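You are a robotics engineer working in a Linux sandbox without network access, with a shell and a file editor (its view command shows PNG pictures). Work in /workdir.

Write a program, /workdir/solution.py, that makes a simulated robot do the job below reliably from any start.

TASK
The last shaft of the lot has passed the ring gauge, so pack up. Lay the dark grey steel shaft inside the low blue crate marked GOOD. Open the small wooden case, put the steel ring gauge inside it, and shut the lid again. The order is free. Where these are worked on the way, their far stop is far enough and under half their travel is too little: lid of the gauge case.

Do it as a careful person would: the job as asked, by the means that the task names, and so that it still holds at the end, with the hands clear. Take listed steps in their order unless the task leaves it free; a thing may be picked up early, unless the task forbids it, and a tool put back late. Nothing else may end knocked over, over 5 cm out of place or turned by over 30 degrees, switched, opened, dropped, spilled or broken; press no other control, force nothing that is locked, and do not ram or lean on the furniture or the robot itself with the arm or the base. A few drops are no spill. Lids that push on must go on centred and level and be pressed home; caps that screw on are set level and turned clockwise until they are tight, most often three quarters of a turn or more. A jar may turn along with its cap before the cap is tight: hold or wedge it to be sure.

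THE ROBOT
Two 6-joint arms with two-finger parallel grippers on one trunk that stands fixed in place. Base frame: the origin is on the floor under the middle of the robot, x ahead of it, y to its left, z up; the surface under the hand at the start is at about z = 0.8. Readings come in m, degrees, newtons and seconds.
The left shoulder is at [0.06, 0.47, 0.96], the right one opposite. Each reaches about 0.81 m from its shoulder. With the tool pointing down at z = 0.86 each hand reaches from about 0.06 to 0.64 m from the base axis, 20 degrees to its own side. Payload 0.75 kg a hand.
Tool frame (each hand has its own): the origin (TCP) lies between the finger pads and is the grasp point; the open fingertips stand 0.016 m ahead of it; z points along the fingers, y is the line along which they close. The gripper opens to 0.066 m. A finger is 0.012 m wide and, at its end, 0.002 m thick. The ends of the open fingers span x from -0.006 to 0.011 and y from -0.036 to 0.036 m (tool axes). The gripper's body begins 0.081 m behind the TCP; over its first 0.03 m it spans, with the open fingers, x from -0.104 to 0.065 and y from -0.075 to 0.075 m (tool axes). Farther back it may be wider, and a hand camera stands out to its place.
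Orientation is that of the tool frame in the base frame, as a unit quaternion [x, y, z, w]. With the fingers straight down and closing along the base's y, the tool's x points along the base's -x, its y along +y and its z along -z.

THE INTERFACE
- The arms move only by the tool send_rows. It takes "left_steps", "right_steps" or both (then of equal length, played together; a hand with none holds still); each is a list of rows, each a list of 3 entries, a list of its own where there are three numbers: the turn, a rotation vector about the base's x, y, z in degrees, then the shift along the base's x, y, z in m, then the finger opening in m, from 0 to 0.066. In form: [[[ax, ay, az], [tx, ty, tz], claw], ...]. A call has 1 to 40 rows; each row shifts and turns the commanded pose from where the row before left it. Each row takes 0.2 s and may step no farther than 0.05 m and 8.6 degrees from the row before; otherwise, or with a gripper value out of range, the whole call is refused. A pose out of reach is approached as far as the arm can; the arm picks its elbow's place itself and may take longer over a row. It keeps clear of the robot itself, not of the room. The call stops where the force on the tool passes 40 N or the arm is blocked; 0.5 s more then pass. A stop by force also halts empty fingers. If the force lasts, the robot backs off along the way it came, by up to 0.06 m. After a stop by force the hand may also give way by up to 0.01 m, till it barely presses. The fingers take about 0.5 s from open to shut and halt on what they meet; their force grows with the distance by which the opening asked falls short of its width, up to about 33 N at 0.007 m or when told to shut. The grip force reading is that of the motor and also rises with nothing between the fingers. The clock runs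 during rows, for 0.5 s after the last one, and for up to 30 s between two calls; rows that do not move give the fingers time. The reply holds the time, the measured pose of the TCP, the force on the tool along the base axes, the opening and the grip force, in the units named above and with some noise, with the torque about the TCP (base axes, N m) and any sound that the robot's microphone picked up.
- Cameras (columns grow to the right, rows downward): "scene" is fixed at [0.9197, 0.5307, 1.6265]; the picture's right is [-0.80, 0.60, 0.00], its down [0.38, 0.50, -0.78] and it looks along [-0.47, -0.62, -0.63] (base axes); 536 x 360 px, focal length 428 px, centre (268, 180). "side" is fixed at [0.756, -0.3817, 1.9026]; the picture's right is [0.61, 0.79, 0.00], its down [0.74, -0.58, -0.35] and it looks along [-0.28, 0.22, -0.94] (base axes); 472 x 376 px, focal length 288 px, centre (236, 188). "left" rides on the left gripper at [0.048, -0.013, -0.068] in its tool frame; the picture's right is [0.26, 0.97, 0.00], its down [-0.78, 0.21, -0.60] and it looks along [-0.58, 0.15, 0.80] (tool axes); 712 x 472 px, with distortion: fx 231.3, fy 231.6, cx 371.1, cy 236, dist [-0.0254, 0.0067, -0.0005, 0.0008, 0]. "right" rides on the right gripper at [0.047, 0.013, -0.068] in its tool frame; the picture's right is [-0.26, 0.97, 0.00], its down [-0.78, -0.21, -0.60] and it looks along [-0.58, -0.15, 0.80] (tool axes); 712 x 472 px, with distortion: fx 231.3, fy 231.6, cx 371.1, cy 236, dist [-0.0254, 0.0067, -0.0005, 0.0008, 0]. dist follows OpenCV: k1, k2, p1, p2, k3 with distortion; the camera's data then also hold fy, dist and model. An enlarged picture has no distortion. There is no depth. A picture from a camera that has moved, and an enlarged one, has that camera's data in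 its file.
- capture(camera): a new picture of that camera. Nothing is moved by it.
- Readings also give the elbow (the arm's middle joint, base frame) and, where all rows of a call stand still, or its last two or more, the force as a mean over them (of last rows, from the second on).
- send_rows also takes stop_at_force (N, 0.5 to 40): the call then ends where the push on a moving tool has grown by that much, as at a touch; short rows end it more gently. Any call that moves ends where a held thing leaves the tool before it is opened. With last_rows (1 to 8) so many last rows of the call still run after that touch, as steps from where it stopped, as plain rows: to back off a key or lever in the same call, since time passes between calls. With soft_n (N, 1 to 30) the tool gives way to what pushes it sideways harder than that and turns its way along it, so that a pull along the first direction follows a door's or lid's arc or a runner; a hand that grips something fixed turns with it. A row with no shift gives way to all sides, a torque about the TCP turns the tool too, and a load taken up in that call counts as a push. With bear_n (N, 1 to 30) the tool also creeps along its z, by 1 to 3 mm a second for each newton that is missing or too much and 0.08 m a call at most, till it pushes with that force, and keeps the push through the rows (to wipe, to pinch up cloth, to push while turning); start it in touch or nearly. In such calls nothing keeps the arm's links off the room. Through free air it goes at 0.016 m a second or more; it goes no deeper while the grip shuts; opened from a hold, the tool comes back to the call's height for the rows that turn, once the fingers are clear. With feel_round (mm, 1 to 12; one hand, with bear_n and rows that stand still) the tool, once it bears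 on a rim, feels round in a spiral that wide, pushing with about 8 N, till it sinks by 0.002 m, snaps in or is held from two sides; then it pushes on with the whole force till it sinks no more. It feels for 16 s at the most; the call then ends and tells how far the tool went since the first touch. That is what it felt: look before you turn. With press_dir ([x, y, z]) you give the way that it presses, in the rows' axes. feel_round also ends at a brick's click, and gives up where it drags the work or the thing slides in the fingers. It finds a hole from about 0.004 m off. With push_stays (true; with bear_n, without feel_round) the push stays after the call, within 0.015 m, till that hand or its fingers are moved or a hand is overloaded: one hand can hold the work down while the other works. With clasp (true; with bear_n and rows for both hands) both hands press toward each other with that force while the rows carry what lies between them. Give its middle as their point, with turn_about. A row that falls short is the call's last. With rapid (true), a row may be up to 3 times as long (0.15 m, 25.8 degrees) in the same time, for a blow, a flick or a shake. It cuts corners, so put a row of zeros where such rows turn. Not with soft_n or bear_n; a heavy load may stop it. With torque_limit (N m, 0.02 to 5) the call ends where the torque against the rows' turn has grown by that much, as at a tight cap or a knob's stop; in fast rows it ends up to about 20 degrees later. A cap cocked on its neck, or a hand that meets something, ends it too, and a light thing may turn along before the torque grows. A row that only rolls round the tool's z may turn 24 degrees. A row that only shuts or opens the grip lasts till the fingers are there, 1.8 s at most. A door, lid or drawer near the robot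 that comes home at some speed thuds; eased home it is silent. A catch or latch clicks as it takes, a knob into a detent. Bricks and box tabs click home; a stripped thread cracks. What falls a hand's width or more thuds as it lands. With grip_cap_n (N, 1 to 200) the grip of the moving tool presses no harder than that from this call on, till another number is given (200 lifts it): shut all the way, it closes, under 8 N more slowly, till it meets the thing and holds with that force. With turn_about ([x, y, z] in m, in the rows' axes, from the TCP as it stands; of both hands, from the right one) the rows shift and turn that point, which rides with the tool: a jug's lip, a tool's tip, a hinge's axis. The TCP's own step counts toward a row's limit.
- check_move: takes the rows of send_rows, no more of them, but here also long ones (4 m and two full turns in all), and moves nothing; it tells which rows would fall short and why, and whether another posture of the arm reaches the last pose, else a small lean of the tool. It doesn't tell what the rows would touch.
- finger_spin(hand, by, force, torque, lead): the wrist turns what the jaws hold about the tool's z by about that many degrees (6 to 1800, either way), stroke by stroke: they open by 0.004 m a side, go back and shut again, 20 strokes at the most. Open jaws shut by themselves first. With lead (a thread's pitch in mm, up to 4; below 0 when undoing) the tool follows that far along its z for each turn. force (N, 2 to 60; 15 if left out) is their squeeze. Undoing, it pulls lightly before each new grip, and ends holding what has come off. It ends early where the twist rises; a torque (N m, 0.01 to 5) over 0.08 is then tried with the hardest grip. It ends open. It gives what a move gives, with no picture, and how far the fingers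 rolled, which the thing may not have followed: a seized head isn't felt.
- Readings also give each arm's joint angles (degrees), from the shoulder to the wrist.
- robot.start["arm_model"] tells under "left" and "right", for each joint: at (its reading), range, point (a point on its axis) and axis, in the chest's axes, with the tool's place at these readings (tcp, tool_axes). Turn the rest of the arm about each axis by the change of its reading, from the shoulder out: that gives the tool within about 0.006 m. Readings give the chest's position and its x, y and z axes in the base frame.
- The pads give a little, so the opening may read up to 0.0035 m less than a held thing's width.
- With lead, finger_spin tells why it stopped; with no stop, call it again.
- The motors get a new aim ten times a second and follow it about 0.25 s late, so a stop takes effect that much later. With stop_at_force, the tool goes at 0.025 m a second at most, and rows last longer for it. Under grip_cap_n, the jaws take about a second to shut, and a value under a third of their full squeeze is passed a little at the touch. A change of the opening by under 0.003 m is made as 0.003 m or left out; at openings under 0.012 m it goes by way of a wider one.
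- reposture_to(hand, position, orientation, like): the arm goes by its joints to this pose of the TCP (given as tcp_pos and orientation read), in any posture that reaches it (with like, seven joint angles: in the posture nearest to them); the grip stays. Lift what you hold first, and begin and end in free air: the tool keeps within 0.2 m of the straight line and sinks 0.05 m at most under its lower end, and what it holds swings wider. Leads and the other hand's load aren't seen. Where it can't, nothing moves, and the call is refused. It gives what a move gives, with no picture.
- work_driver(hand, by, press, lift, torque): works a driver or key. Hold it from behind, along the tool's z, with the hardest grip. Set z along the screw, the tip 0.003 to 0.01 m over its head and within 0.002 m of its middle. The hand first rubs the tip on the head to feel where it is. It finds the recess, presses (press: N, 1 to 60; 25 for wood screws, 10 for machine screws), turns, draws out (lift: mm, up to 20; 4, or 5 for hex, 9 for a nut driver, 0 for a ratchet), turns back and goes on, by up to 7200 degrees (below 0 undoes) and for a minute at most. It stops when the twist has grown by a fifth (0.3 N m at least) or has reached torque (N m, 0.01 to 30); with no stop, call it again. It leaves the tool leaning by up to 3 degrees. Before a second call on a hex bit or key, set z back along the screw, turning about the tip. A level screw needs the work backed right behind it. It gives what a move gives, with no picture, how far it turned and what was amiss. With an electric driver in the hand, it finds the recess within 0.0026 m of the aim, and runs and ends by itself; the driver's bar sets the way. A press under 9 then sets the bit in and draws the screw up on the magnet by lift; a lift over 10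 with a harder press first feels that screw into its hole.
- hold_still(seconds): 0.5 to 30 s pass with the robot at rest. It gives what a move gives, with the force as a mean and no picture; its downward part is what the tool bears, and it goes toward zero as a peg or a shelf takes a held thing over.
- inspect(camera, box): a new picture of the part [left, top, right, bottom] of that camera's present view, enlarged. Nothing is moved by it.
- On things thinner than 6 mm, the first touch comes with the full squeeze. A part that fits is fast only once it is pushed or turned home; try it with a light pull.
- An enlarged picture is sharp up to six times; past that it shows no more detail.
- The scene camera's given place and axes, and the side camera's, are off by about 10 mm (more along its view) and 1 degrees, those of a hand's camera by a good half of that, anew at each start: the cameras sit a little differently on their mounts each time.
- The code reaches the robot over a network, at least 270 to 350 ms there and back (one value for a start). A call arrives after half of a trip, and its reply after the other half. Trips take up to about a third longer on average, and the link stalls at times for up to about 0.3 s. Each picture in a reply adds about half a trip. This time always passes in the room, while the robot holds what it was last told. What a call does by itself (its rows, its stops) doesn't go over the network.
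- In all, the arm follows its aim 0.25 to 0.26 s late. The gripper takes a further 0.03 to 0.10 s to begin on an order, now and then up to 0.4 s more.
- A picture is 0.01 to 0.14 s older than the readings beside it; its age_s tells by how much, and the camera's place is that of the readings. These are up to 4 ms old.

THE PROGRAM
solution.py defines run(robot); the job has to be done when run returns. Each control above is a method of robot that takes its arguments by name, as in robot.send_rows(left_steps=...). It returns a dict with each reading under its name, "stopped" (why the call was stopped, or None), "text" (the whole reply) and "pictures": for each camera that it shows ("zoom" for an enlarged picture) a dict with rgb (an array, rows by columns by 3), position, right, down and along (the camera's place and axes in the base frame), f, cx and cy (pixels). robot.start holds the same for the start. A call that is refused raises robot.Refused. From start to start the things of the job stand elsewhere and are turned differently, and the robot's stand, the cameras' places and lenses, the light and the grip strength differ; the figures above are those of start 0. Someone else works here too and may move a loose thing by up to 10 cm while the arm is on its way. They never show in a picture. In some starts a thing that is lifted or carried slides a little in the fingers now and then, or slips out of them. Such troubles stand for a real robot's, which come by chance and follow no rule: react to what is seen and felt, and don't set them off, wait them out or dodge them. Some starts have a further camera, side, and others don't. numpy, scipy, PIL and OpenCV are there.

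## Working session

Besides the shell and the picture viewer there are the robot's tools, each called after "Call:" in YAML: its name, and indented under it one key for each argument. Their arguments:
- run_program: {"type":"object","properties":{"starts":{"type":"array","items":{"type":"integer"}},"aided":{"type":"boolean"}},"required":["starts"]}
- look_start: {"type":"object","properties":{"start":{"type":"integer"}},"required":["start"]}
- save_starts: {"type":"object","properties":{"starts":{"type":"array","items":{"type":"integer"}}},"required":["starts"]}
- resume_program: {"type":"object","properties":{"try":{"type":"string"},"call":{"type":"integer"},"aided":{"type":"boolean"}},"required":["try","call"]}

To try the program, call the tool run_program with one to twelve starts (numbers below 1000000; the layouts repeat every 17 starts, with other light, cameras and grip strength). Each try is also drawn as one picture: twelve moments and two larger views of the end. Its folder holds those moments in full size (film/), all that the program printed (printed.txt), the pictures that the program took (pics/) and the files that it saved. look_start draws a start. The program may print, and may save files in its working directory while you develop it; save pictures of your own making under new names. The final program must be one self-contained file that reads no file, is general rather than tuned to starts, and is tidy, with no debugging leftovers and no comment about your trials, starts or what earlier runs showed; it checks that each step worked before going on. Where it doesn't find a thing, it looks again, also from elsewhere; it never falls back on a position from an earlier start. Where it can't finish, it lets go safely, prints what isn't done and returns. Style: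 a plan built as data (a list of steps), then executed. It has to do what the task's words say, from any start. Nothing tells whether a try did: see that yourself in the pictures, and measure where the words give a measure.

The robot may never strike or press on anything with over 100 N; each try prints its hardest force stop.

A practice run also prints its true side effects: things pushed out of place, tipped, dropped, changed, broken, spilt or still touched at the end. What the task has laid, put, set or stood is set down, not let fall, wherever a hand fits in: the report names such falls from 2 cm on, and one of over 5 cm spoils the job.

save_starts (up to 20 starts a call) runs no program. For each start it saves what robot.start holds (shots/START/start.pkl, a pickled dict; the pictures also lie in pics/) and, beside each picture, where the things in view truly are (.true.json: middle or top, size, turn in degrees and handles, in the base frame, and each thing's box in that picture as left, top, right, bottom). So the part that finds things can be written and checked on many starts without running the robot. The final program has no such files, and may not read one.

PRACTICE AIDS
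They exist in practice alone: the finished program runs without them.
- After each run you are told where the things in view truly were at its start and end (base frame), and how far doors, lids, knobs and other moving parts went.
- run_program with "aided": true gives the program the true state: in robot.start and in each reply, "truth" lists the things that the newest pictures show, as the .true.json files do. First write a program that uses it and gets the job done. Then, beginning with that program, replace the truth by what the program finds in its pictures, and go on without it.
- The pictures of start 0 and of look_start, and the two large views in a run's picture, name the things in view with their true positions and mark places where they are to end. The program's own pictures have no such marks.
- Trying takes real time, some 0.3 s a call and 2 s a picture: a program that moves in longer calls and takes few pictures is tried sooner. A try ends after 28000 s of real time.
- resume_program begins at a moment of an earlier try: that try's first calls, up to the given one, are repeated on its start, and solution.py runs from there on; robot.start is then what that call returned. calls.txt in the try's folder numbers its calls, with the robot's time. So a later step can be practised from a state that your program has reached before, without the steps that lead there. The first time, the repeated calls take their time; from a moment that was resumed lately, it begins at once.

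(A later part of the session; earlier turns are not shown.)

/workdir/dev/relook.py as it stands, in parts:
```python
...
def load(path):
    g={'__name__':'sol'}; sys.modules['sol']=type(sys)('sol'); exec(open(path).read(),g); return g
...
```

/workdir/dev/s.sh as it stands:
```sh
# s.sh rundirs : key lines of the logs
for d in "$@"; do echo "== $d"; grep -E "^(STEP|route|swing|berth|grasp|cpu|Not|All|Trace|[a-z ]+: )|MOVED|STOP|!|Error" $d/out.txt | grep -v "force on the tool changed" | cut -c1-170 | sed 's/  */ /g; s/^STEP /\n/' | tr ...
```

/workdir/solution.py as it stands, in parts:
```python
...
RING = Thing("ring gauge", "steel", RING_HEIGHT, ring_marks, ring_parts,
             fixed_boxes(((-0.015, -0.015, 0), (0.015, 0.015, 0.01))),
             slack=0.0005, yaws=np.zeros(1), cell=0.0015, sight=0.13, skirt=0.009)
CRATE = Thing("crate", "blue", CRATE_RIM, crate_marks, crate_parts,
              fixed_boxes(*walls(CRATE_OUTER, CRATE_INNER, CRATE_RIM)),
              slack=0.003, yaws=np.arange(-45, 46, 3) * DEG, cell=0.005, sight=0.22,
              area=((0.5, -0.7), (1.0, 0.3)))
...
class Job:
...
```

```bash
cd /workdir; sed -n '/STEP open/,/STEP shut/p' runs/020_start20411/out.txt | cut -c1-170; grep -h "search case" runs/020_start20411/out.txt | head -3
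```

```text
STEP open the case
  t75 c30 r -> [330 -423 1000 | 0 0 0] e [ 1.9 -0.6 10.7] F [12  1  2] op 65.8   
  t80 c31 l -> [456 150 997 | -71 0 8] e [-1.8  1.4 -4.7] F [-15  11  -6] op 65.9   
M#11_1 l case free 1.00 at [440.4 124.4] yaw 339.1 lid 0.0 dz -6.0
  search case 0.97 [444. 126.] 156 0
M#11_2 l case free 1.00 at [436.4 123.6] yaw 338.7 lid 0.0 dz -6.1
  search case 0.71 [459. 111.] 328 104
M#11_3 l case free 0.62 at [455.  111.8] yaw 337.2 lid 89.7 dz 8.6
M#11_4 l case free 0.75 at [442.6 124.4] yaw 518.1 lid 0.0 dz -4.3
M#11_5 l case free 0.75 at [441.5 123.6] yaw 518.0 lid 0.0 dz -4.4
swing 4.7 left [ 0.  0. 30. 30.]
  grip l (0.066,) op 65.9 gf 0.1 F [-8  5 -3] [457 149 989 | -70 -2 8] 
  t88 c34 l -> [493 104 867 | 339 0 0] e [-0.1 -1.3 -1.9] F [ 6 -5  7] op 65.9   
M#12_1 l case stay 1.00 at [468.1 135.6] yaw 338.7 lid 0.0 dz 4.5
open the case: the case has been moved
  grip l (0.066,) op 65.9 gf 0.0 F [-4  4 -1] [504 106 868 | -20 5 3] 
  t92 c37 l -> [504 106 918 | -20 5 3] e [-1.1  0.9 -8. ] F [-19  16  -8] op 65.9   
  t96 c38 l -> [461 155 959 | -69 0 4] e [ 2.7 -0.8  7. ] F [ 22 -16   5] op 65.9   
M#13_1 l case stay 1.00 at [467.6 134.8] yaw 339.1 lid 0.0 dz 0.3
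M#13_2 l case free 0.77 at [467.7 134. ] yaw 518.7 lid 0.0 dz 0.0
swing 7.1 left [ 0.  0. 35. 30.]
  grip l (0.066,) op 65.9 gf 0.0 F [ 7 -5  1] [464 154 965 | -68 -1 5] 
  t103 c41 l -> [516 116 867 | 339 0 5] e [-1.8  0.9  2.4] F [ 5 -3  6] op 65.9   
M#14_1 l case stay 1.00 at [469.6 136.2] yaw 338.6 lid 0.0 dz 0.1
  t105 c43 l -> [521 116 837 | 339 0 5] e [ 1.7  0.6 -0.3] F [-23  17   1] op 65.9   
M#15_1 l case stay 0.99 at [470.8 137.2] yaw 338.3 lid 0.0 dz 0.2
  t107 c45 l -> [523 116 817 | 338 0 5] e [0.5 0.3 1. ] F [ 6 -4  6] op 65.9   
  grip l (0,) op 27.7 gf 6.6 F [13 -9  1] [524 117 817 | -21 -0 5] 
  t113 c47 l -> [520 117 840 | 338 0 5] e [-1.5  1.7 -7.3] F [  4  -3 -10] op 27.8   
  t114 c48 l -> [513 121 861 | 338 0 5] e [ 0.3 -0.4 -0.3] F [ 25 -18  -2] op 27.8   
  t116 c49 l -> [501 125 881 | 338 0 5] e [-0.4 -0.7  1.9] F [ 24 -18  -3] op 27.8   
  t117 c50 l -> [485 131 897 | 338 0 5] e [-0.7 -0.8  0.8] F [ 24 -18   0] op 27.8   
  t119 c51 l -> [467 139 909 | 338 0 5] e [ 0.8 -0.5  1. ] F [ 17 -13  -2] op 27.8   
  t121 c52 l -> [447 147 915 | 338 0 9] e [ 2.1 -0.5  1.8] F [ 18 -15  -1] op 27.8   
  t122 c53 l -> [427 155 917 | 338 0 22] e [-1.2  1.2  2.2] F [ 15 -13  -1] op 27.7   
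  t124 c54 l -> [407 163 914 | 338 0 35] e [ 0.2 -0.4  1.6] F [ 12 -12  -3] op 27.8   
  grip l (0.055,) op 54.7 gf 0.0 F [ 2 -1 -3] [408 162 917 | -22 0 35] 
  t127 c56 l -> [386 170 949 | -22 0 35] e [-1.4 -0.1  1.5] F [ 11 -13  -2] op 54.7   
  t129 c57 l -> [418 146 951 | -9 0 16] e [ 0.3  0.8 -1.7] F [-13  13  -5] op 54.7   
  grip l (0.066,) op 65.8 gf 0.0 F [-3  2 -4] [418 146 949 | -9 0 16] 
M#16_1 l case stay 0.97 at [468.4 139.6] yaw 338.6 lid 104.9 dz -2.8
STEP put the ring gauge in the case
  t137 c60 l -> [330 423 1000 | 0 0 0] e [1.2 0.4 3.6] F [14 -4  3] op 65.8   
  t142 c61 r -> [486 -190 930 | 33 0 0] e [-0.   2.6 -4.2] F [5 2 6] op 65.8   
M#17_1 r ring  free 1.00 at [ 466.1 -189. ] yaw 0.0 dz -0.3
  search ring gauge 0.85 [ 465. -186.] 0 0
M#17_2 r ring  free 1.00 at [ 465.3 -187.5] yaw 0.0 dz -0.3
route 7.2 right 10 None
grasp 0.2 [30.  0. 10.]
  grip r (0.056,) op 55.8 gf 0.2 F [-2  0 -2] [487 -189 924 | 34 0 -1] 
  t149 c64 r -> [459 -193 849 | 30 0 10] e [-1.1 -2.3  1.2] F [2 1 6] op 55.8   
M#18_1 r ring  stay 1.00 at [ 466. -189.] yaw 0.0 dz 0.2
  t151 c66 r -> [464 -190 820 | 30 0 10] e [0.5 0.  2. ] F [-12  -8   4] op 55.8   
M#19_1 r ring  stay 1.00 at [ 465.9 -189. ] yaw -0.0 dz 0.1
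  t153 c68 r -> [467 -189 815 | 30 0 10] e [ 0.1  0.6 -0.2] F [-15 -10   1] op 55.8   
  t155 c69 r -> [467 -189 797 | 30 0 10] e [ 0.6 -0.   2.1] F [-1  0 10] op 55.8 G  
  t156 c70 r -> [467 -189 793 | 30 0 10] e [ 1.2 -0.2  6. ] F [ 2  2 19] op 55.8 G  
  grip r (0,) op 30.7 gf 32.8 F [-2 -4  5] [471 -191 799 | 29 -0 11] 
  t159 c72 r -> [471 -191 829 | 29 -0 11] e [ -5.8  -1.4 -13.4] F [ -1  -2 -11] op 30.7   
berth 1.6 [330.   25.9   0.1] [90.  0. 10.]
  t163 c73 r -> [330 26 830 | 90 0 10] e [0.3 2.8 1.3] F [-12 -21  -1] op 30.7   
  t165 c74 r -> [330 26 815 | 90 0 10] e [ 1.  -0.2  1.2] F [3 4 5] op 30.7   
  t166 c75 r -> [330 26 797 | 90 0 10] e [-0.3 -0.9  0.3] F [1 2 7] op 30.7 G  
  t168 c76 r -> [330 26 793 | 90 0 10] e [0.8 1.4 4.4] F [5 8 1] op 30.7 G  STOP stopped in row 2 (right hand): the force on the tool changed by as much as was asked; the
  grip r (0.044,) op 43.7 gf 0.0 F [ 3  6 -5] [331 26 798 | 90 -0 10] 
  t171 c78 r -> [331 26 848 | 90 -0 10] e [1.1 2.3 4.3] F [ -2  -2 -10] op 43.7   
  t178 c79 r -> [330 -423 1000 | 0 0 0] e [-1.6  1.3 10.7] F [13  4  3] op 43.7   
  t185 c80 l -> [336 18 931 | -59 0 4] e [-0.2  0.3 -8.2] F [ 3 -4  7] op 65.8   
M#20_1 l ring  free 1.00 at [345.5  33.2] yaw 90.1 dz 0.6
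  search ring gauge 0.98 [350.  35.] 0 0
M#20_2 l ring  free 1.00 at [348.3  35. ] yaw 180.0 dz 0.6
route 2.8 left -10 case
grasp 0.3 [100.   0. -10.]
  grip l (0.056,) op 55.8 gf 0.1 F [-10  15  -6] [334 17 923 | -59 0 2] 
  t196 c83 l -> [338 32 849 | 190 0 -10] e [-0.1 -1.3  0.9] F [ 3 -3  7] op 55.8   
M#21_1 l ring  stay 1.00 at [345.6  33.5] yaw 90.1 dz 0.1
  t198 c85 l -> [343 33 820 | 190 0 -10] e [ 0.8  0.1 -0.2] F [ 2 -5  4] op 55.8   
M#22_1 l ring  stay 1.00 at [345.7  33.3] yaw 90.1 dz 0.3
  t200 c87 l -> [347 33 815 | 190 0 -10] e [0.1 0.4 0. ] F [-10  15   2] op 55.8   
  t202 c88 l -> [347 33 797 | 190 0 -10] e [ 0.4 -0.6  3.3] F [ 0  1 10] op 56.0 G  
  grip l (0,) op 30.2 gf 33.3 F [-3  6  2] [347 33 801 | -170 0 -10] 
  t205 c90 l -> [347 33 831 | -170 0 -10] e [-1.7  1.  -9.8] F [ -2   2 -10] op 30.2   
berth 2.5 [ 1.2 19.8  6.1] [ 15.   0. -10.]
  t214 c91 l -> [475 155 851 | 353 0 -10] e [ 1.8 -0.5 88.4] F [ 19 -13   6] op 30.2   STOP stopped in row 40 (left hand): the force on the tool passed its limit at 40 N 
put the ring gauge in the case: the left arm was stopped: stopped in row 40 (left hand): the force on the tool passed its limit at 40 N (the readings are from after the s
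  t216 c92 l -> [477 155 959 | -6 2 -11] e [-5.   3.8 -0.3] F [ -2   2 -10] op 30.2   
berth 2.5 [ 1.2 19.8  6.1] [ 15.   0. -10.]
  t219 c93 l -> [475 155 851 | 353 0 -10] e [ 1.   1.2 10.4] F [ 4 -4  6] op 30.2   
  t220 c94 l -> [475 155 851 | -7 0 -10] e [-1.5 -0.4 -0.2] F [-24  16  -2] op 30.2   
M#23_1 l case stay 0.99 at [465.8 135.9] yaw 338.1 lid 104.6 dz -0.6
  t222 c96 l -> [474 154 836 | 353 0 -10] e [ 0.3 -2.4  0.1] F [ 6 -3  5] op 30.2   
  t224 c97 l -> [474 154 821 | 353 0 -10] e [1.2 1.6 0.2] F [ 4 -4  5] op 30.2   
  t225 c98 l -> [474 154 803 | 353 0 -10] e [0.1 0.3 2.5] F [13 -8 11] op 30.2 G  
  t227 c99 l -> [474 154 799 | 353 0 -10] e [ 0.7 -0.8  6.2] F [ 3 -2  0] op 30.2 G  STOP stopped in row 2 (left hand): the force on the tool changed by as much as was as
  grip l (0.044,) op 44.2 gf 0.1 F [-8  5 -5] [475 153 805 | -7 -0 -10] 
  t230 c101 l -> [475 153 855 | -7 -0 -10] e [ 2.3 -0.3  2.6] F [-2  2 -9] op 44.2   
  t233 c102 l -> [484 146 931 | -37 0 4] e [ 0.7 -0.2  2.1] F [ 24 -17   3] op 44.2   
  grip l (0.066,) op 65.9 gf 0.1 F [12 -8  2] [484 146 933 | -38 -1 4] 
M#24_1 l ring  stay 1.00 at [473.9 152.8] yaw -6.8 dz 0.5
STEP shut the case
  search case 0.93 [468. 114.] 340 0
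  search case 0.92 [459. 108.] 152 0
  search case 0.97 [444. 126.] 156 0
```

View /workdir/runs/020_start20411/film.png

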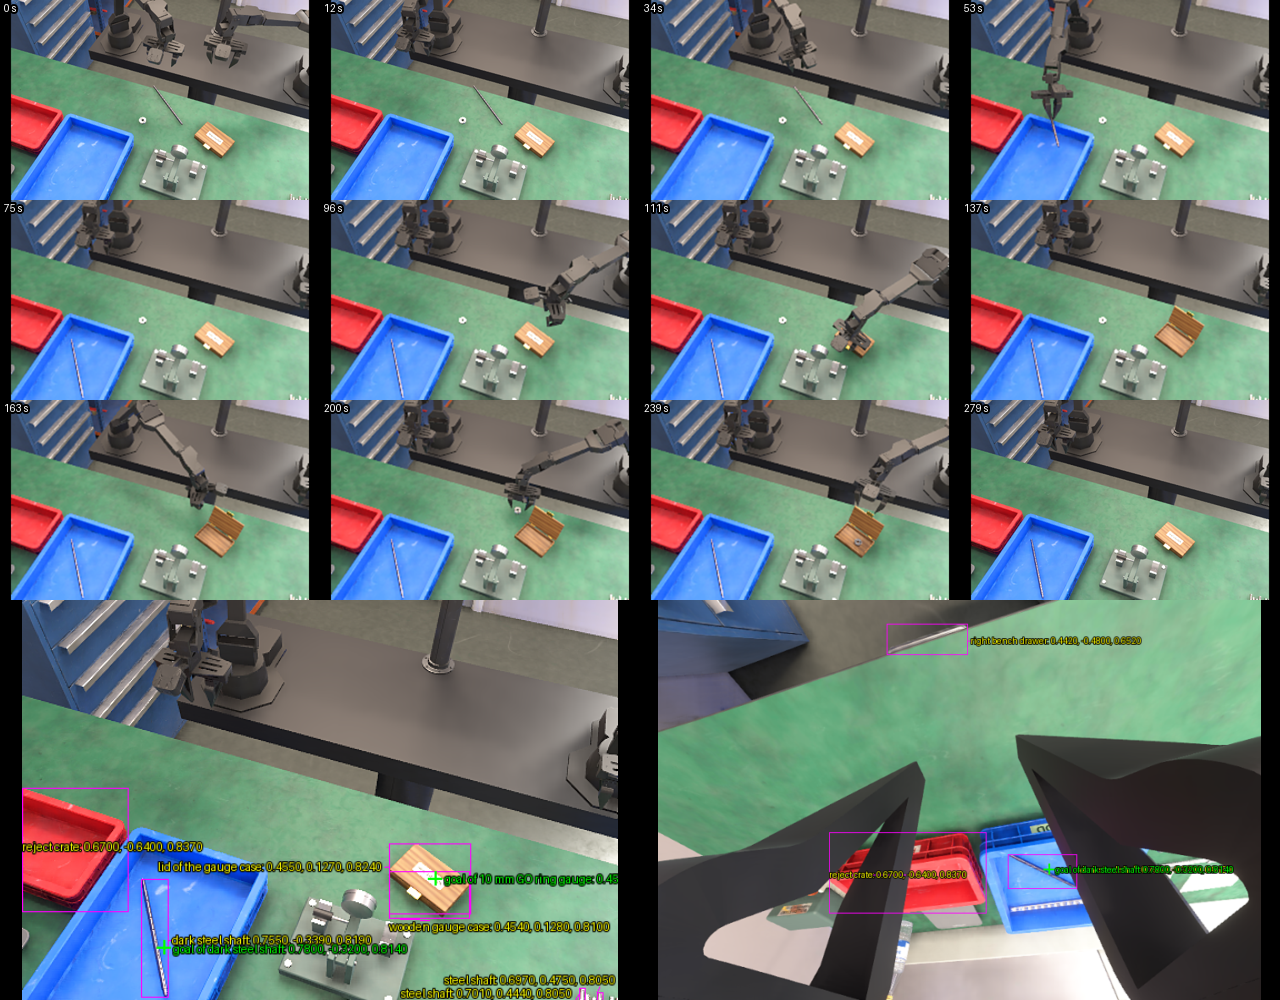

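```bash
cd /workdir; ls runs/020_start20411; for d in runs/020_*; do echo "$d: $(grep -E '^M#[0-9]+_[0-9] . shaft' $d/out.txt | head -3 | sed 's/.*at \[//; s/\].*//' | tr '\n' '|') ring $(grep -E '^M#[0-9]+_[0-9] . ring' $d/out.txt | head -3 | sed 's/.*at \[//; s/\].*//' | tr '\n' '|') $(grep -c side $d/calls.txt)"; done; grep -h '!' runs/020_*/out.txt | cut -c1-150 | sort | uniq -c | sort -rn | head
```

```text
calls.txt
film
film.png
log.pkl
out.txt
ov
pics
printed.txt
solution.py
runs/020_start123456:  384.6 -236.9| 388.8 -236.5| 387.4 -234.9| ring  489.2 -160.1| 489.8 -160.3| 489.6 -159.8| 0
runs/020_start20411:  342.5 -118.6| 341. -117.| 342.5 -118.6| ring  466.1 -189. | 465.3 -187.5| 466. -189.| 0
runs/020_start271828: 398.5 -98. |396.5 -95.2|399.  -99.7| ring 312.8  -5.6|313.8  -6.1|310.6  -5.8| 0
runs/020_start31415: 264.5 -70. |286.8 -47.1|285.7 -47. | ring 404.6 -42.4|405.8 -43.1|404.2 -40.4| 0
runs/020_start500003: 285.2 -44.8|283.7 -44.2|286.1 -45.2| ring 407.7 -38.3|406.9 -37.6|405.1 -39.7| 0
runs/020_start5032:  362.4 -210.8| 361.8 -211.6| 362.8 -209.9| ring 438.  -21.4|436.2 -19.7|442.3 -21.7| 0
runs/020_start654321:  279.1 -213.7| 280.6 -214.6| 279.3 -214.1| ring 402. -88.|402.8 -88.3|408.3 -90.4| 0
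runs/020_start7027: 269.2 -87.4|271.7 -88.6|267.3 -85.4| ring 416.  -66.5|417.1 -67.1|405.3 -80.4| 0
runs/020_start77777:  394. -294.| 395.3 -236.8| 396.2 -235.2| ring  491.1 -162. | 490.8 -161.6| 491.4 -161.6| 0
runs/020_start999331:  434.7 -280.4| 433.5 -279.9| 434.4 -283.2| ring 538.6 -24.3|537.8 -23.7|536.9 -22.5| 0
```

```bash
cd /workdir; for r in 77777 31415; do echo == $r; sed -n '1,/STEP open/p' runs/020_start$r/out.txt | grep -E "^M#|search shaft|route|grasp|berth|grip" | cut -c1-140; done; echo; grep -E '^M#[0-9]+_[0-9] . ring' runs/020_start7027/out.txt; python - <<'EOF'
import pickle,glob
for d in sorted(glob.glob('/workdir/runs/020_*')):
    st,log=pickle.load(open(d+'/log.pkl','rb')); print(d[-12:],list(st['pictures']), [round(x,2) for x in st['pictures']['scene']['position']], st['chest position'])
EOF
```

```text
== 77777
  search shaft 0.99 [ 394. -294.] 15 0
  search shaft 0.93 [ 394. -240.] 15 0
M#5_1 r crate free 1.00 at [ 778.1 -322.3] yaw -0.7 dz -3.8
M#5_2 r crate free 1.00 at [ 777.3 -318.4] yaw -0.4 dz -3.8
M#6_1 r shaft free 0.00 at [ 394. -294.] yaw 15.0 dz -0.0
  search shaft 0.66 [ 394. -238.] 14 0
M#6_2 r shaft free 1.00 at [ 395.3 -236.8] yaw 14.3 dz 0.0
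route 6.8 right 35 crate
grasp 2.0 [ 0.  0. 35.]
  grip r (0.044,) op 44.0 gf 0.0 F [-5 -1 -3] [352 -292 976 | -2 0 0] 
M#7_1 r shaft stay 1.00 at [ 396.2 -235.2] yaw 15.0 dz 1.5
M#8_1 r shaft stay 1.00 at [ 396.7 -235. ] yaw 15.0 dz -0.5
  grip r (0,) op 9.0 gf 33.5 F [1 0 1] [402 -233 803 | 15 0 36] 
berth 5.0 [-26.9 -19.2  15.2] [ 40. -20.  35.]
M#9_1 r crate stay 0.92 at [ 780.2 -321.6] yaw -0.1 dz -0.7
  grip r (0.024,) op 24.1 gf 0.0 F [-15  -2  -5] [755 -342 819 | 40 -20 36] 
  grip r (0.066,) op 66.1 gf 0.1 F [-15  -3  -8] [596 -369 956 | 11 -1 8] 
M#10_1 r shaft stay 1.00 at [ 748.5 -345.3] yaw 40.0 dz 0.6
== 31415
  search shaft 0.86 [260. -68.] 50 0
  search shaft 0.84 [276. -48.] 51 0
M#5_1 r crate free 1.00 at [ 731.4 -321.6] yaw -1.4 dz -1.0
M#5_2 r crate free 1.00 at [ 733.5 -325.3] yaw -1.8 dz -1.1
M#6_1 r shaft free 0.77 at [264.5 -70. ] yaw 50.0 dz -4.0
  search shaft 0.90 [290. -42.] 50 0
M#6_2 r shaft free 0.85 at [286.8 -47.1] yaw 50.0 dz 0.2
route 3.0 right 10 crate
grasp 0.2 [ 0.  0. 10.]
  grip r (0.044,) op 43.9 gf 0.1 F [-3 -7 -6] [225 -92 969 | 33 -0 -0] 
M#7_1 r shaft stay 1.00 at [285.7 -47. ] yaw 50.4 dz 0.6
M#8_1 r shaft stay 1.00 at [285.7 -47.3] yaw 50.4 dz 0.5
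  grip r (0,) op 9.2 gf 29.4 F [-2 -4  0] [286 -46 800 | 51 0 10] 
berth 2.8 [-37.8   0.7  14.5] [-50.  25.  10.]
M#9_1 r crate stay 0.96 at [ 728.5 -318.7] yaw -0.2 dz -0.5
  grip r (0.024,) op 23.8 gf 0.1 F [3 1 1] [694 -316 822 | -50 26 11] 
  grip r (0.066,) op 65.7 gf 0.1 F [-5 -2 -6] [586 -286 947 | -16 0 16] 
M#10_1 r shaft stay 1.00 at [ 695.7 -318. ] yaw -49.3 dz 1.7

M#15_1 r ring  free 1.00 at [416.  -66.5] yaw 0.0 dz 0.3
M#15_2 r ring  free 1.00 at [417.1 -67.1] yaw 0.0 dz 0.3
M#16_1 l ring  free 1.00 at [405.3 -80.4] yaw 0.0 dz 0.5
M#16_2 l ring  free 1.00 at [400.2 -83.7] yaw 0.0 dz 0.5
M#18_1 l ring  stay 1.00 at [404.8 -79.5] yaw 0.0 dz 0.3
M#19_1 l ring  stay 1.00 at [404.9 -79.7] yaw 0.0 dz -0.3
M#21_1 l ring  stay 1.00 at [340.2 163. ] yaw 161.5 dz 1.3
_start123456 ['scene', 'right', 'left', 'side'] [np.float64(0.76), np.float64(0.38), np.float64(1.77)] [-0.0, -0.0001, 0.9599]
0_start20411 ['scene', 'right', 'left', 'side'] [np.float64(1.07), np.float64(0.1), np.float64(1.81)] [-0.0, 0.0001, 0.96]
_start271828 ['scene', 'right', 'left', 'side'] [np.float64(1.19), np.float64(-0.16), np.float64(1.72)] [0.0, -0.0, 0.96]
0_start31415 ['scene', 'right', 'left', 'side'] [np.float64(0.78), np.float64(0.49), np.float64(1.8)] [-0.0001, -0.0, 0.9601]
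_start500003 ['scene', 'right', 'left', 'side'] [np.float64(1.1), np.float64(0.56), np.float64(1.51)] [0.0001, -0.0002, 0.9599]
20_start5032 ['scene', 'right', 'left', 'side'] [np.float64(0.87), np.float64(-0.87), np.float64(1.48)] [0.0001, -0.0002, 0.9601]
_start654321 ['scene', 'right', 'left', 'side'] [np.float64(0.96), np.float64(-0.69), np.float64(1.71)] [-0.0, -0.0002, 0.96]
20_start7027 ['scene', 'right', 'left', 'side'] [np.float64(1.16), np.float64(0.42), np.float64(1.54)] [0.0001, 0.0, 0.9601]
0_start77777 ['scene', 'right', 'left', 'side'] [np.float64(0.35), np.float64(0.9), np.float64(1.77)] [-0.0001, -0.0002, 0.9599]
_start999331 ['scene', 'right', 'left', 'side'] [np.float64(0.35), np.float64(0.76), np.float64(1.52)] [-0.0, 0.0003, 0.96]
```

```bash
cd /workdir; cat dev/build.sh; python - <<'EOF'
import pickle
st,log=pickle.load(open('/workdir/runs/019_start109/log.pkl','rb'))
for c,k,r in log:
    if c!='capture' and r['stopped'] and 'force' not in r['stopped']: print(r['text'][:900])
EOF
cat > dev/inject.py <<'EOF'


# ================= development only: emulated troubles
import zlib
_run2, _find, _put = run, Job.find, Job.put
def run(robot):
    rng = np.random.default_rng(zlib.crc32(np.round(robot.start["pictures"]["scene"]["position"], 3).tobytes()) + SALT)
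    todo = {k for k, p in ODDS.items() if rng.random() < p}
    if "noside" in todo: robot.start["pictures"].pop("side", None)
    state = {"budget": None}
    def put(s, arm, holder):
        key = "drop " + arm.load.name[:4]
        if key in todo:
            todo.discard(key); state["budget"] = int(rng.integers(*SPAN[arm.load.name[:4]])); print("INJECT", key, "after", state["budget"], "rows")
        return _put(s, arm, holder)
    _close = Job.close_in
    def close_in(s, arm, thing, stations):
        key = ("move " if not arm.load else "shift ") + thing.name[:4]
        if key in todo:
            todo.discard(key); a = rng.uniform(0, 6.3); d = rng.uniform(0.03, 0.1); b = s.scene.belief
            ch = np.array([d * np.cos(a), d * np.sin(a), 0 if thing is RING else rng.uniform(-.4, .4) * (0.3 if thing is CRATE else 1), 0])
            b.mean[b.slots[thing]] += ch; print("INJECT", key, ch * 1000)
        return _close(s, arm, thing, stations)
    class Wrap:
        start, Refused = robot.start, robot.Refused
        def capture(s, **kw): return robot.capture(**kw)
        def send_rows(s, **kw):
            key = next(k for k in kw if k.endswith("_steps")); rows = kw[key]
            if state["budget"] is not None and rows[0][2] == 0:
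                if state["budget"] < len(rows):
                    z = [[0, 0, 0], [0, 0, 0]]; op = REC.last[key[:-5] + "opening"] + 0.006
                    rep = dict(robot.send_rows(**{key: rows[:state["budget"]] + [z + [0], z + [op], z + [op], z + [op], z + [0], z + [0], z + [0]]}))
                    state["budget"] = None; rep["stopped"] = "the held thing left the tool"; print("INJECT dropped at", rep[key[:-5] + "tcp_pos"]); return rep
                state["budget"] -= len(rows)
            return robot.send_rows(**kw)
    Job.put, Job.close_in = put, close_in
    _run2(Wrap())
EOF
cat > dev/bi.sh <<'EOF'
# bi.sh "ODDS dict" salt [shaft span] [ring span] : dev build with emulated troubles
bash /workdir/dev/build.sh $5 >/dev/null; cat /workdir/dev/inject.py >> /workdir/solution.py
echo "ODDS, SALT, SPAN = $1, ${2:-0}, {'shaf': (${3:-0, 45}), 'ring': (${4:-0, 30})}" >> /workdir/solution.py; tail -1 /workdir/solution.py
EOF
grep -A14 "^berth" runs/020_start5032/out.txt | head -12; sed -n 18,32p runs/020_start5032/calls.txt | cut -c1-150
```

```text
cd /workdir
if [ "$1" = final ]; then cat dev/p/[0-9]_*.py | grep -v '#DEV' > solution.py; else cat dev/p/[0-9]_*.py dev/tail.py > solution.py; fi
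if [ "$1" = lid ]; then echo 'PLAN = [PLAN[0], PLAN[2], PLAN[4]]; TRIES = 2' >> solution.py; fi
if [ "$1" = shaft ]; then echo 'PLAN = [PLAN[0], PLAN[1]]; TRIES = 3' >> solution.py; fi
python3 -m py_compile solution.py && wc -l solution.py
time_s: 159.3
left_tcp_pos: [0.345, 0.4188, 1.0241]
left_orientation: [-0.014, 0.999, -0.016, 0.03]
left_contact_force: [4.3, -0.5, 2.9]
left_wrist_torque: [0.06, 0.25, 0.0]
left_opening: 0.0661
left_grasp_force: 0.0
left_joint angles: [9.3, -15.0, 0.0, 113.0, 1.2, 78.4, 10.7]
left_elbow: [0.0399, 0.4731, 1.2649]
right_tcp_pos: [0.4177, -0.0059, 0.8631]
right_orientation: [-0.428, 0.894, 0.063, 0.114]
right_contact_force: [-5.3, -7.4, -2.5]
right_wrist_torque: [0.34, -0.16, 0.02]
right_opening: 0.0
right_grasp_force: 21.9
right_joint angles: [52.2, 42.6, 0.0, 63.8, 0.8, 58.7, 0.6]
right_elbow: [0.2111, -0.2751, 1.141]
right joints allow a turn about the tool's z of: [170.0, -170.0]
chest position: [0.0, 0.0001, 0.96]
chest axes: [[1.0, 0.0, 0.0], [0.0, 1.0, 0.0], [0.0, 0.0, 1.0]]
stopped in row 3 (right hand): the held thing left the tool; the commanded pose is now the measured one
berth 2.7 [-37.7   0.9  14.6] [ 50. -15.  25.]
  t54 c20 r -> [533 -269 915 | 49 -15 25] e [-2.2 -1.7 -4.4] F [-14  -6  -3] op 9.0   
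M#9_1 r crate stay 0.98 at [ 731.2 -271.9] yaw -0.3 dz -0.5
  t58 c22 r -> [693 -271 845 | 50 -15 25] e [ 1.8  0.4 -3.2] F [4 2 4] op 9.0   
  t60 c23 r -> [693 -271 832 | 50 -15 25] e [-1.4  0.7 -3.9] F [9 1 3] op 9.0   
  t62 c24 r -> [693 -271 814 | 50 -15 25] e [-0.  -0.7  2.5] F [-3  0  4] op 9.0 G  
  grip r (0.024,) op 24.0 gf 0.0 F [-13  -4  -2] [695 -273 817 | 49 -15 25] 
  t65 c26 r -> [695 -273 867 | 49 -15 25] e [ 1.3  1.6 -2.2] F [-1 -1 -8] op 24.0   
  t68 c27 r -> [616 -356 944 | 47 0 16] e [ 0.9 -0.3  4. ] F [25  5  1] op 24.0   
  grip r (0.066,) op 66.0 gf 0.1 F [-11  -2  -6] [616 -356 948 | 48 -0 16] 
M#10_1 r shaft stay 1.00 at [ 692.1 -271.5] yaw 49.8 dz 1.2
STEP open the case
18 47.5 s send_rows
19 49.0 s send_rows
20 53.8 s send_rows
21 54.1 s capture
22 58.5 s send_rows
23 59.8 s send_rows
24 61.5 s send_rows
25 63.0 s send_rows
26 64.9 s send_rows
27 68.3 s send_rows
28 70.2 s send_rows
29 70.6 s capture
30 76.0 s send_rows
31 81.2 s send_rows
32 81.5 s capture
```

```bash
cd /workdir; bash dev/bi.sh "{'noside':1,'drop shaf':1,'drop ring':1,'move shaf':.6,'move ring':.6,'move case':.6,'shift case':.3,'shift crat':.2}" 1 "0, 36" "0, 25"; python -m py_compile solution.py; sed -i 's/\^(STEP|/^(STEP|INJECT|/' dev/s.sh
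```

```text
ODDS, SALT, SPAN = {'noside':1,'drop shaf':1,'drop ring':1,'move shaf':.6,'move ring':.6,'move case':.6,'shift case':.3,'shift crat':.2}, 1, {'shaf': (0, 36), 'ring': (0, 25)}
```

Call:
run_program:
  starts: [204,205,206,207,208,209]
  aided: true

```text
start 204: the program ran to its end; ended at 311 s after 129 calls; force stops 0; side effects: none; picture: runs/021_start204/film.png
truly, at the start (base frame, m): dark steel shaft middle [0.363, -0.212, 0.805], turned 70.0 degrees; crate for good shafts top [0.73, -0.27, 0.814], turned -90.0 degrees; lid of the gauge case middle [0.286, 0.155, 0.824], turned to -0.0 degrees (shut 0.0, open 105.0); 10 mm GO ring gauge middle [0.437, -0.021, 0.805], turned 125.0 degrees; gauge case top [0.286, 0.154, 0.806], turned 160.0 degrees; wooden gauge case middle [0.286, 0.154, 0.81], turned 160.0 degrees; dial arm middle [0.588, 0.066, 0.925], turned to -0.0 degrees (shut 0.0, open 100.0); dial plunger middle [0.575, 0.07, 0.874], slid to -0.0 (shut 0.0, open 0.008)
truly, at the end (base frame, m): dark steel shaft middle [0.695, -0.274, 0.819], turned 50.0 degrees; crate for good shafts top [0.73, -0.27, 0.814], turned -90.0 degrees; lid of the gauge case middle [0.288, 0.159, 0.824], turned to -0.0 degrees (shut 0.0, open 105.0); 10 mm GO ring gauge middle [0.289, 0.161, 0.811], turned 143.0 degrees; gauge case top [0.288, 0.158, 0.806], turned 158.0 degrees; wooden gauge case middle [0.288, 0.158, 0.81], turned 158.0 degrees; reject crate middle [0.62, -0.59, 0.837], turned -90.0 degrees; steel shaft middle [0.651, 0.494, 0.805], turned -180.0 degrees; steel shaft middle [0.647, 0.525, 0.805], turned 180.0 degrees; steel shaft middle [0.659, 0.504, 0.805], turned -180.0 degrees; steel shaft middle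 [0.648, 0.546, 0.805], turned -180.0 degrees; steel shaft middle [0.647, 0.556, 0.805], turned -180.0 degrees; red-marked steel shaft middle [0.662, 0.515, 0.805], turned -180.0 degrees; steel shaft middle [0.662, 0.536, 0.805], turned -180.0 degrees; yellow-marked steel shaft middle [0.657, 0.565, 0.805], turned 180.0 degrees; dial needle middle [0.564, 0.07, 0.931], turned to -0.1 degrees (shut 0.0, open 576.0)
truly, parts that move: lid of the gauge case turns from 0 (shut) to 105 (open) degrees: -0 at the start, -0 to 105 on the way, -0 at the end; dial arm turns from 0 (shut) to 100 (open) degrees: -0 at the start, -0 to -0 on the way, -0 at the end; dial plunger slides from 0 (shut) to 8 (open) mm: -0 at the start, -0 to -0 on the way, -0 at the end; dial needle turns from 0 (shut) to 576 (open) degrees: -0.1 at the start, -0.1 to -0.1 on the way, -0.1 at the end; sliding jaw of the caliper slides from 0 (shut) to 130 (open) mm: 20 at the start, 20 to 20 on the way, 20 at the end; right bench drawer slides from 0 (shut) to 340 (open) mm: 0 at the start, 0 to 0 on the way, 0 at the end
put the ring gauge in the case: the ring gauge has been moved
put the ring gauge in the case: the ring gauge slipped out of the fingers
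put the ring gauge in the case: the case has been moved

start 205: the program ran to its end; ended at 387 s after 179 calls; force stops 1, the hardest at 40 N; side effects: none; picture: runs/021_start205/film.png
truly, at the start (base frame, m): dark steel shaft middle [0.4, -0.077, 0.805], turned -57.0 degrees; crate for good shafts top [0.783, -0.318, 0.814], turned 88.0 degrees; lid of the gauge case middle [0.443, 0.23, 0.824], turned to -0.0 degrees (shut 0.0, open 105.0); 10 mm GO ring gauge middle [0.415, 0.085, 0.805], turned 143.0 degrees; gauge case top [0.442, 0.23, 0.806], turned 96.0 degrees; wooden gauge case middle [0.442, 0.23, 0.81], turned 96.0 degrees; dial needle middle [0.564, 0.02, 0.931], turned to -0.1 degrees (shut 0.0, open 576.0); dial arm middle [0.588, 0.016, 0.925], turned to -0.0 degrees (shut 0.0, open 100.0); dial plunger middle [0.575, 0.02, 0.874], slid to -0.0 (shut 0.0, open 0.008); steel shaft middle [0.651, 0.444, 0.805], turned 180.0 degrees
truly, at the end (base frame, m): dark steel shaft middle [0.757, -0.338, 0.819], turned -142.0 degrees; crate for good shafts top [0.783, -0.318, 0.814], turned 88.0 degrees; lid of the gauge case middle [0.441, 0.226, 0.824], turned to -0.0 degrees (shut 0.0, open 105.0); 10 mm GO ring gauge middle [0.441, 0.225, 0.811], turned -104.0 degrees; gauge case top [0.44, 0.226, 0.806], turned 90.0 degrees; wooden gauge case middle [0.44, 0.226, 0.81], turned 90.0 degrees; steel shaft middle [0.608, -0.311, 0.819], turned 88.0 degrees; steel shaft middle [0.618, -0.312, 0.819], turned 88.0 degrees; steel shaft middle [0.628, -0.312, 0.819], turned 88.0 degrees; steel shaft middle [0.647, 0.475, 0.805], turned 180.0 degrees; steel shaft middle [0.651, 0.444, 0.805], turned 180.0 degrees;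 steel shaft middle [0.648, 0.495, 0.805], turned 180.0 degrees; steel shaft middle [0.647, 0.506, 0.805], turned 180.0 degrees; steel shaft middle [0.659, 0.454, 0.805], turned 180.0 degrees; red-marked steel shaft middle [0.662, 0.465, 0.805], turned 180.0 degrees; reject crate middle [0.62, -0.64, 0.837], turned -90.0 degrees
truly, parts that move: lid of the gauge case turns from 0 (shut) to 105 (open) degrees: -0 at the start, -0 to 105 on the way, -0 at the end; dial needle turns from 0 (shut) to 576 (open) degrees: -0.1 at the start, -0.1 to -0.1 on the way, -0.1 at the end; dial arm turns from 0 (shut) to 100 (open) degrees: -0 at the start, -0 to -0 on the way, -0 at the end; dial plunger slides from 0 (shut) to 8 (open) mm: -0 at the start, -0 to -0 on the way, -0 at the end; right bench drawer slides from 0 (shut) to 340 (open) mm: 0 at the start, 0 to 0 on the way, 0 at the end; sliding jaw of the caliper slides from 0 (shut) to 130 (open) mm: 20 at the start, 20 to 20 on the way, 20 at the end
lay the shaft in the crate: the shaft has been moved
lay the shaft in the crate: the shaft slipped out of the fingers
put the ring gauge in the case: the ring gauge has been moved
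put the ring gauge in the case: the ring gauge slipped out of the fingers
put the ring gauge in the case: the left hand did not get down
put the ring gauge in the case: the left arm was stopped: stopped in row 2 (left hand): the force on the tool passed its limit at 40 N (the readings are from after the stop); the commanded pose is now the measured one
put the ring gauge in the case: the case is not where it was

start 206: the program ran to its end; ended at 297 s after 114 calls; force stops 0; side effects: black shaft was dropped, not set down; dark steel shaft was let fall 8 cm into its place; picture: runs/021_start206/film.png
truly, at the start (base frame, m): dark steel shaft middle [0.39, -0.239, 0.805], turned 15.0 degrees; crate for good shafts top [0.78, -0.32, 0.814], turned -90.0 degrees; lid of the gauge case middle [0.329, 0.037, 0.824], turned to -0.0 degrees (shut 0.0, open 105.0); 10 mm GO ring gauge middle [0.493, -0.163, 0.805], turned -97.0 degrees; gauge case top [0.328, 0.037, 0.806], turned 83.0 degrees; wooden gauge case middle [0.328, 0.037, 0.81], turned 83.0 degrees; dial needle middle [0.614, 0.02, 0.931], turned to -0.1 degrees (shut 0.0, open 576.0); dial arm middle [0.638, 0.016, 0.925], turned to -0.0 degrees (shut 0.0, open 100.0); dial plunger middle [0.625, 0.02, 0.874], slid to -0.0 (shut 0.0, open 0.008); crate for good shafts middle [0.78, -0.32, 0.837], turned -90.0 degrees
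truly, at the end (base frame, m): dark steel shaft middle [0.767, -0.33, 0.819], turned 40.0 degrees; crate for good shafts top [0.78, -0.32, 0.814], turned -90.0 degrees; lid of the gauge case middle [0.315, 0.039, 0.829], turned to 6.5 degrees (shut 0.0, open 105.0); 10 mm GO ring gauge middle [0.334, -0.008, 0.818], turned 10.0 degrees; gauge case top [0.315, 0.039, 0.806], turned 83.0 degrees; right bench drawer middle [0.443, -0.48, 0.652], slid to 0.0 (shut 0.0, open 0.34); steel shaft middle [0.697, 0.475, 0.805], turned 180.0 degrees; steel shaft middle [0.701, 0.444, 0.805], turned -180.0 degrees; steel shaft middle [0.698, 0.496, 0.805], turned -180.0 degrees; steel shaft middle [0.697, 0.506, 0.805], turned -180.0 degrees; wooden gauge case middle [0.315, 0.039, 0.81], turned 83.0 degrees; reject crate middle [0.67, -0.64, 0.837], turned -90.0 degrees; steel shaft middle [0.709, 0.454, 0.805], turned -180.0 degrees
truly, parts that move: lid of the gauge case turns from 0 (shut) to 105 (open) degrees: -0 at the start, -0 to 105 on the way, 6.5 at the end; dial needle turns from 0 (shut) to 576 (open) degrees: -0.1 at the start, -0.1 to -0.1 on the way, -0.1 at the end; dial arm turns from 0 (shut) to 100 (open) degrees: -0 at the start, -0 to -0 on the way, -0 at the end; dial plunger slides from 0 (shut) to 8 (open) mm: -0 at the start, -0 to -0 on the way, -0 at the end; right bench drawer slides from 0 (shut) to 340 (open) mm: 0 at the start, 0 to 0 on the way, 0 at the end; digital scale tare button slides from 0 (shut) to 2 (open) mm: -0 at the start, -0 to -0 on the way, -0 at the end; sliding jaw of the caliper slides from 0 (shut) to 130 (open) mm: 20 at the start, 20 to 20 on the way, 20 at the end
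lay the shaft in the crate: the shaft has been moved
lay the shaft in the crate: the shaft slipped out of the fingers
open the case: the case has been moved
put the ring gauge in the case: the ring gauge slipped out of the fingers

start 207: the program ran to its end; ended at 238 s after 104 calls; force stops 0; side effects: black shaft was dropped, not set down; dark steel shaft was let fall 6 cm into its place; picture: runs/021_start207/film.png
truly, at the start (base frame, m): dark steel shaft middle [0.433, -0.277, 0.805], turned -141.0 degrees; crate for good shafts top [0.78, -0.37, 0.814], turned -90.0 degrees; lid of the gauge case middle [0.359, 0.191, 0.824], turned to -0.0 degrees (shut 0.0, open 105.0); 10 mm GO ring gauge middle [0.532, -0.02, 0.805], turned -58.0 degrees; gauge case top [0.36, 0.191, 0.806], turned -72.0 degrees; wooden gauge case middle [0.36, 0.191, 0.81], turned -72.0 degrees; dial arm middle [0.638, -0.034, 0.925], turned to -0.0 degrees (shut 0.0, open 100.0); dial plunger middle [0.625, -0.03, 0.874], slid to -0.0 (shut 0.0, open 0.008)
truly, at the end (base frame, m): dark steel shaft middle [0.752, -0.371, 0.819], turned -135.0 degrees; crate for good shafts top [0.78, -0.37, 0.814], turned -90.0 degrees; lid of the gauge case middle [0.357, 0.188, 0.824], turned to -0.0 degrees (shut 0.0, open 105.0); 10 mm GO ring gauge middle [0.356, 0.189, 0.811], turned 4.0 degrees; gauge case top [0.358, 0.188, 0.806], turned -71.0 degrees; wooden gauge case middle [0.358, 0.188, 0.81], turned -71.0 degrees; right bench drawer middle [0.443, -0.53, 0.652], slid to 0.0 (shut 0.0, open 0.34); steel shaft middle [0.697, 0.425, 0.805], turned 180.0 degrees; steel shaft middle [0.697, 0.456, 0.805], turned -180.0 degrees; steel shaft middle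 [0.698, 0.446, 0.805], turned -180.0 degrees; steel shaft middle [0.701, 0.394, 0.805], turned -180.0 degrees; left bench drawer middle [0.443, 0.63, 0.652], slid to 0.0 (shut 0.0, open 0.34); yellow-marked steel shaft middle [0.707, 0.465, 0.805], turned 180.0 degrees; steel shaft middle [0.709, 0.404, 0.805], turned -180.0 degrees; red-marked steel shaft middle [0.712, 0.415, 0.805], turned -180.0 degrees; steel shaft middle [0.712, 0.436, 0.805], turned -180.0 degrees
truly, parts that move: lid of the gauge case turns from 0 (shut) to 105 (open) degrees: -0 at the start, -0 to 105 on the way, -0 at the end; dial arm turns from 0 (shut) to 100 (open) degrees: -0 at the start, -0 to -0 on the way, -0 at the end; dial plunger slides from 0 (shut) to 8 (open) mm: -0 at the start, -0 to -0 on the way, -0 at the end; left bench drawer slides from 0 (shut) to 340 (open) mm: 0 at the start, 0 to 0 on the way, 0 at the end; right bench drawer slides from 0 (shut) to 340 (open) mm: 0 at the start, 0 to 0 on the way, 0 at the end; dial needle turns from 0 (shut) to 576 (open) degrees: -0.1 at the start, -0.1 to -0.1 on the way, -0.1 at the end; sliding jaw of the caliper slides from 0 (shut) to 130 (open) mm: 20 at the start, 20 to 20 on the way, 20 at the end
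lay the shaft in the crate: the shaft has been moved
lay the shaft in the crate: the crate has been moved
lay the shaft in the crate: the shaft slipped out of the fingers
put the ring gauge in the case: the ring gauge slipped out of the fingers

start 208: the program ran to its end; ended at 313 s after 130 calls; force stops 0; side effects: ring go was dropped, not set down; picture: runs/021_start208/film.png
truly, at the start (base frame, m): dark steel shaft middle [0.308, -0.141, 0.805], turned -94.0 degrees; crate for good shafts top [0.73, -0.27, 0.814], turned -90.0 degrees; lid of the gauge case middle [0.319, 0.116, 0.824], turned to -0.0 degrees (shut 0.0, open 105.0); 10 mm GO ring gauge middle [0.476, -0.024, 0.805], turned -79.0 degrees; gauge case top [0.319, 0.117, 0.806], turned -31.0 degrees; wooden gauge case middle [0.319, 0.117, 0.81], turned -31.0 degrees; dial needle middle [0.564, 0.07, 0.931], turned to -0.1 degrees (shut 0.0, open 576.0); dial arm middle [0.588, 0.066, 0.925], turned to -0.0 degrees (shut 0.0, open 100.0); dial plunger middle [0.575, 0.07, 0.874], slid to -0.0 (shut 0.0, open 0.008)
truly, at the end (base frame, m): dark steel shaft middle [0.695, -0.268, 0.819], turned 130.0 degrees; crate for good shafts top [0.73, -0.27, 0.814], turned -90.0 degrees; lid of the gauge case middle [0.322, 0.115, 0.824], turned to -0.0 degrees (shut 0.0, open 105.0); 10 mm GO ring gauge middle [0.444, 0.075, 0.805], turned -67.0 degrees; gauge case top [0.323, 0.116, 0.806], turned -30.0 degrees; wooden gauge case middle [0.323, 0.116, 0.81], turned -30.0 degrees; steel shaft middle [0.651, 0.494, 0.805], turned -180.0 degrees; steel shaft middle [0.647, 0.525, 0.805], turned 180.0 degrees; reject crate middle [0.62, -0.59, 0.837], turned -90.0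 degrees; steel shaft middle [0.659, 0.504, 0.805], turned -180.0 degrees; steel shaft middle [0.648, 0.546, 0.805], turned -180.0 degrees; red-marked steel shaft middle [0.662, 0.515, 0.805], turned -180.0 degrees; steel shaft middle [0.647, 0.556, 0.805], turned -180.0 degrees; steel shaft middle [0.662, 0.536, 0.805], turned -180.0 degrees; yellow-marked steel shaft middle [0.657, 0.565, 0.805], turned 180.0 degrees; dial arm middle [0.588, 0.066, 0.925], turned to -0.0 degrees (shut 0.0, open 100.0)
truly, parts that move: lid of the gauge case turns from 0 (shut) to 105 (open) degrees: -0 at the start, -0 to 105 on the way, -0 at the end; dial needle turns from 0 (shut) to 576 (open) degrees: -0.1 at the start, -0.1 to -0.1 on the way, -0.1 at the end; dial arm turns from 0 (shut) to 100 (open) degrees: -0 at the start, -0 to -0 on the way, -0 at the end; dial plunger slides from 0 (shut) to 8 (open) mm: -0 at the start, -0 to -0 on the way, -0 at the end; digital scale tare button slides from 0 (shut) to 2 (open) mm: -0 at the start, -0 to -0 on the way, -0 at the end; right bench drawer slides from 0 (shut) to 340 (open) mm: 0 at the start, 0 to 0 on the way, 0 at the end; sliding jaw of the caliper slides from 0 (shut) to 130 (open) mm: 20 at the start, 20 to 20 on the way, 20 at the end
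lay the shaft in the crate: the shaft has been moved
lay the shaft in the crate: the shaft slipped out of the fingers
open the case: the case has been moved
put the ring gauge in the case: the case is not where it was
put the ring gauge in the case: the ring gauge slipped out of the fingers

start 209: the program ran to its end; ended at 333 s after 149 calls; force stops 0; side effects: ring go was dropped, not set down; black shaft was dropped, not set down; dark steel shaft was let fall 11 cm into its place; picture: runs/021_start209/film.png
truly, at the start (base frame, m): dark steel shaft middle [0.329, -0.269, 0.805], turned 32.0 degrees; crate for good shafts top [0.73, -0.32, 0.814], turned -90.0 degrees; lid of the gauge case middle [0.434, 0.073, 0.824], turned to -0.0 degrees (shut 0.0, open 105.0); 10 mm GO ring gauge middle [0.353, -0.147, 0.805], turned -68.0 degrees; gauge case top [0.435, 0.073, 0.806], turned -136.0 degrees; wooden gauge case middle [0.435, 0.073, 0.81], turned -136.0 degrees; dial needle middle [0.564, 0.02, 0.931], turned to -0.1 degrees (shut 0.0, open 576.0); dial arm middle [0.588, 0.016, 0.925], turned to -0.0 degrees (shut 0.0, open 100.0); dial plunger middle [0.575, 0.02, 0.874], slid to -0.0 (shut 0.0, open 0.008)
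truly, at the end (base frame, m): dark steel shaft middle [0.556, -0.382, 0.88], turned -37.0 degrees; crate for good shafts top [0.73, -0.32, 0.814], turned -90.0 degrees; lid of the gauge case middle [0.428, 0.072, 0.824], turned to -0.0 degrees (shut 0.0, open 105.0); 10 mm GO ring gauge middle [0.411, 0.026, 0.811], turned -13.0 degrees; gauge case top [0.429, 0.072, 0.806], turned -139.0 degrees; wooden gauge case middle [0.429, 0.072, 0.81], turned -139.0 degrees; dial plunger middle [0.575, 0.02, 0.874], slid to -0.0 (shut 0.0, open 0.008); dial arm middle [0.588, 0.016, 0.925], turned to -0.0 degrees (shut 0.0, open 100.0); reject crate middle [0.62, -0.64, 0.837], turned -90.0 degrees; sliding jaw of the caliper middle [0.775, 0.096, 0.805], slid to 0.02 (shut 0.0, open 0.13); steel shaft middle [0.651, 0.444, 0.805], turned 180.0 degrees; vernier caliper middle [0.765, 0.052, 0.804], turned -90.0 degrees
truly, parts that move: lid of the gauge case turns from 0 (shut) to 105 (open) degrees: -0 at the start, -0 to 105 on the way, -0 at the end; dial needle turns from 0 (shut) to 576 (open) degrees: -0.1 at the start, -0.1 to -0.1 on the way, -0.1 at the end; dial arm turns from 0 (shut) to 100 (open) degrees: -0 at the start, -0 to -0 on the way, -0 at the end; dial plunger slides from 0 (shut) to 8 (open) mm: -0 at the start, -0 to -0 on the way, -0 at the end; right bench drawer slides from 0 (shut) to 340 (open) mm: 0 at the start, 0 to 0 on the way, 0 at the end; sliding jaw of the caliper slides from 0 (shut) to 130 (open) mm: 20 at the start, 20 to 20 on the way, 20 at the end
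lay the shaft in the crate: the crate is not where it was
lay the shaft in the crate: the shaft slipped out of the fingers
put the ring gauge in the case: the ring gauge has been moved
put the ring gauge in the case: the ring gauge slipped out of the fingers
```

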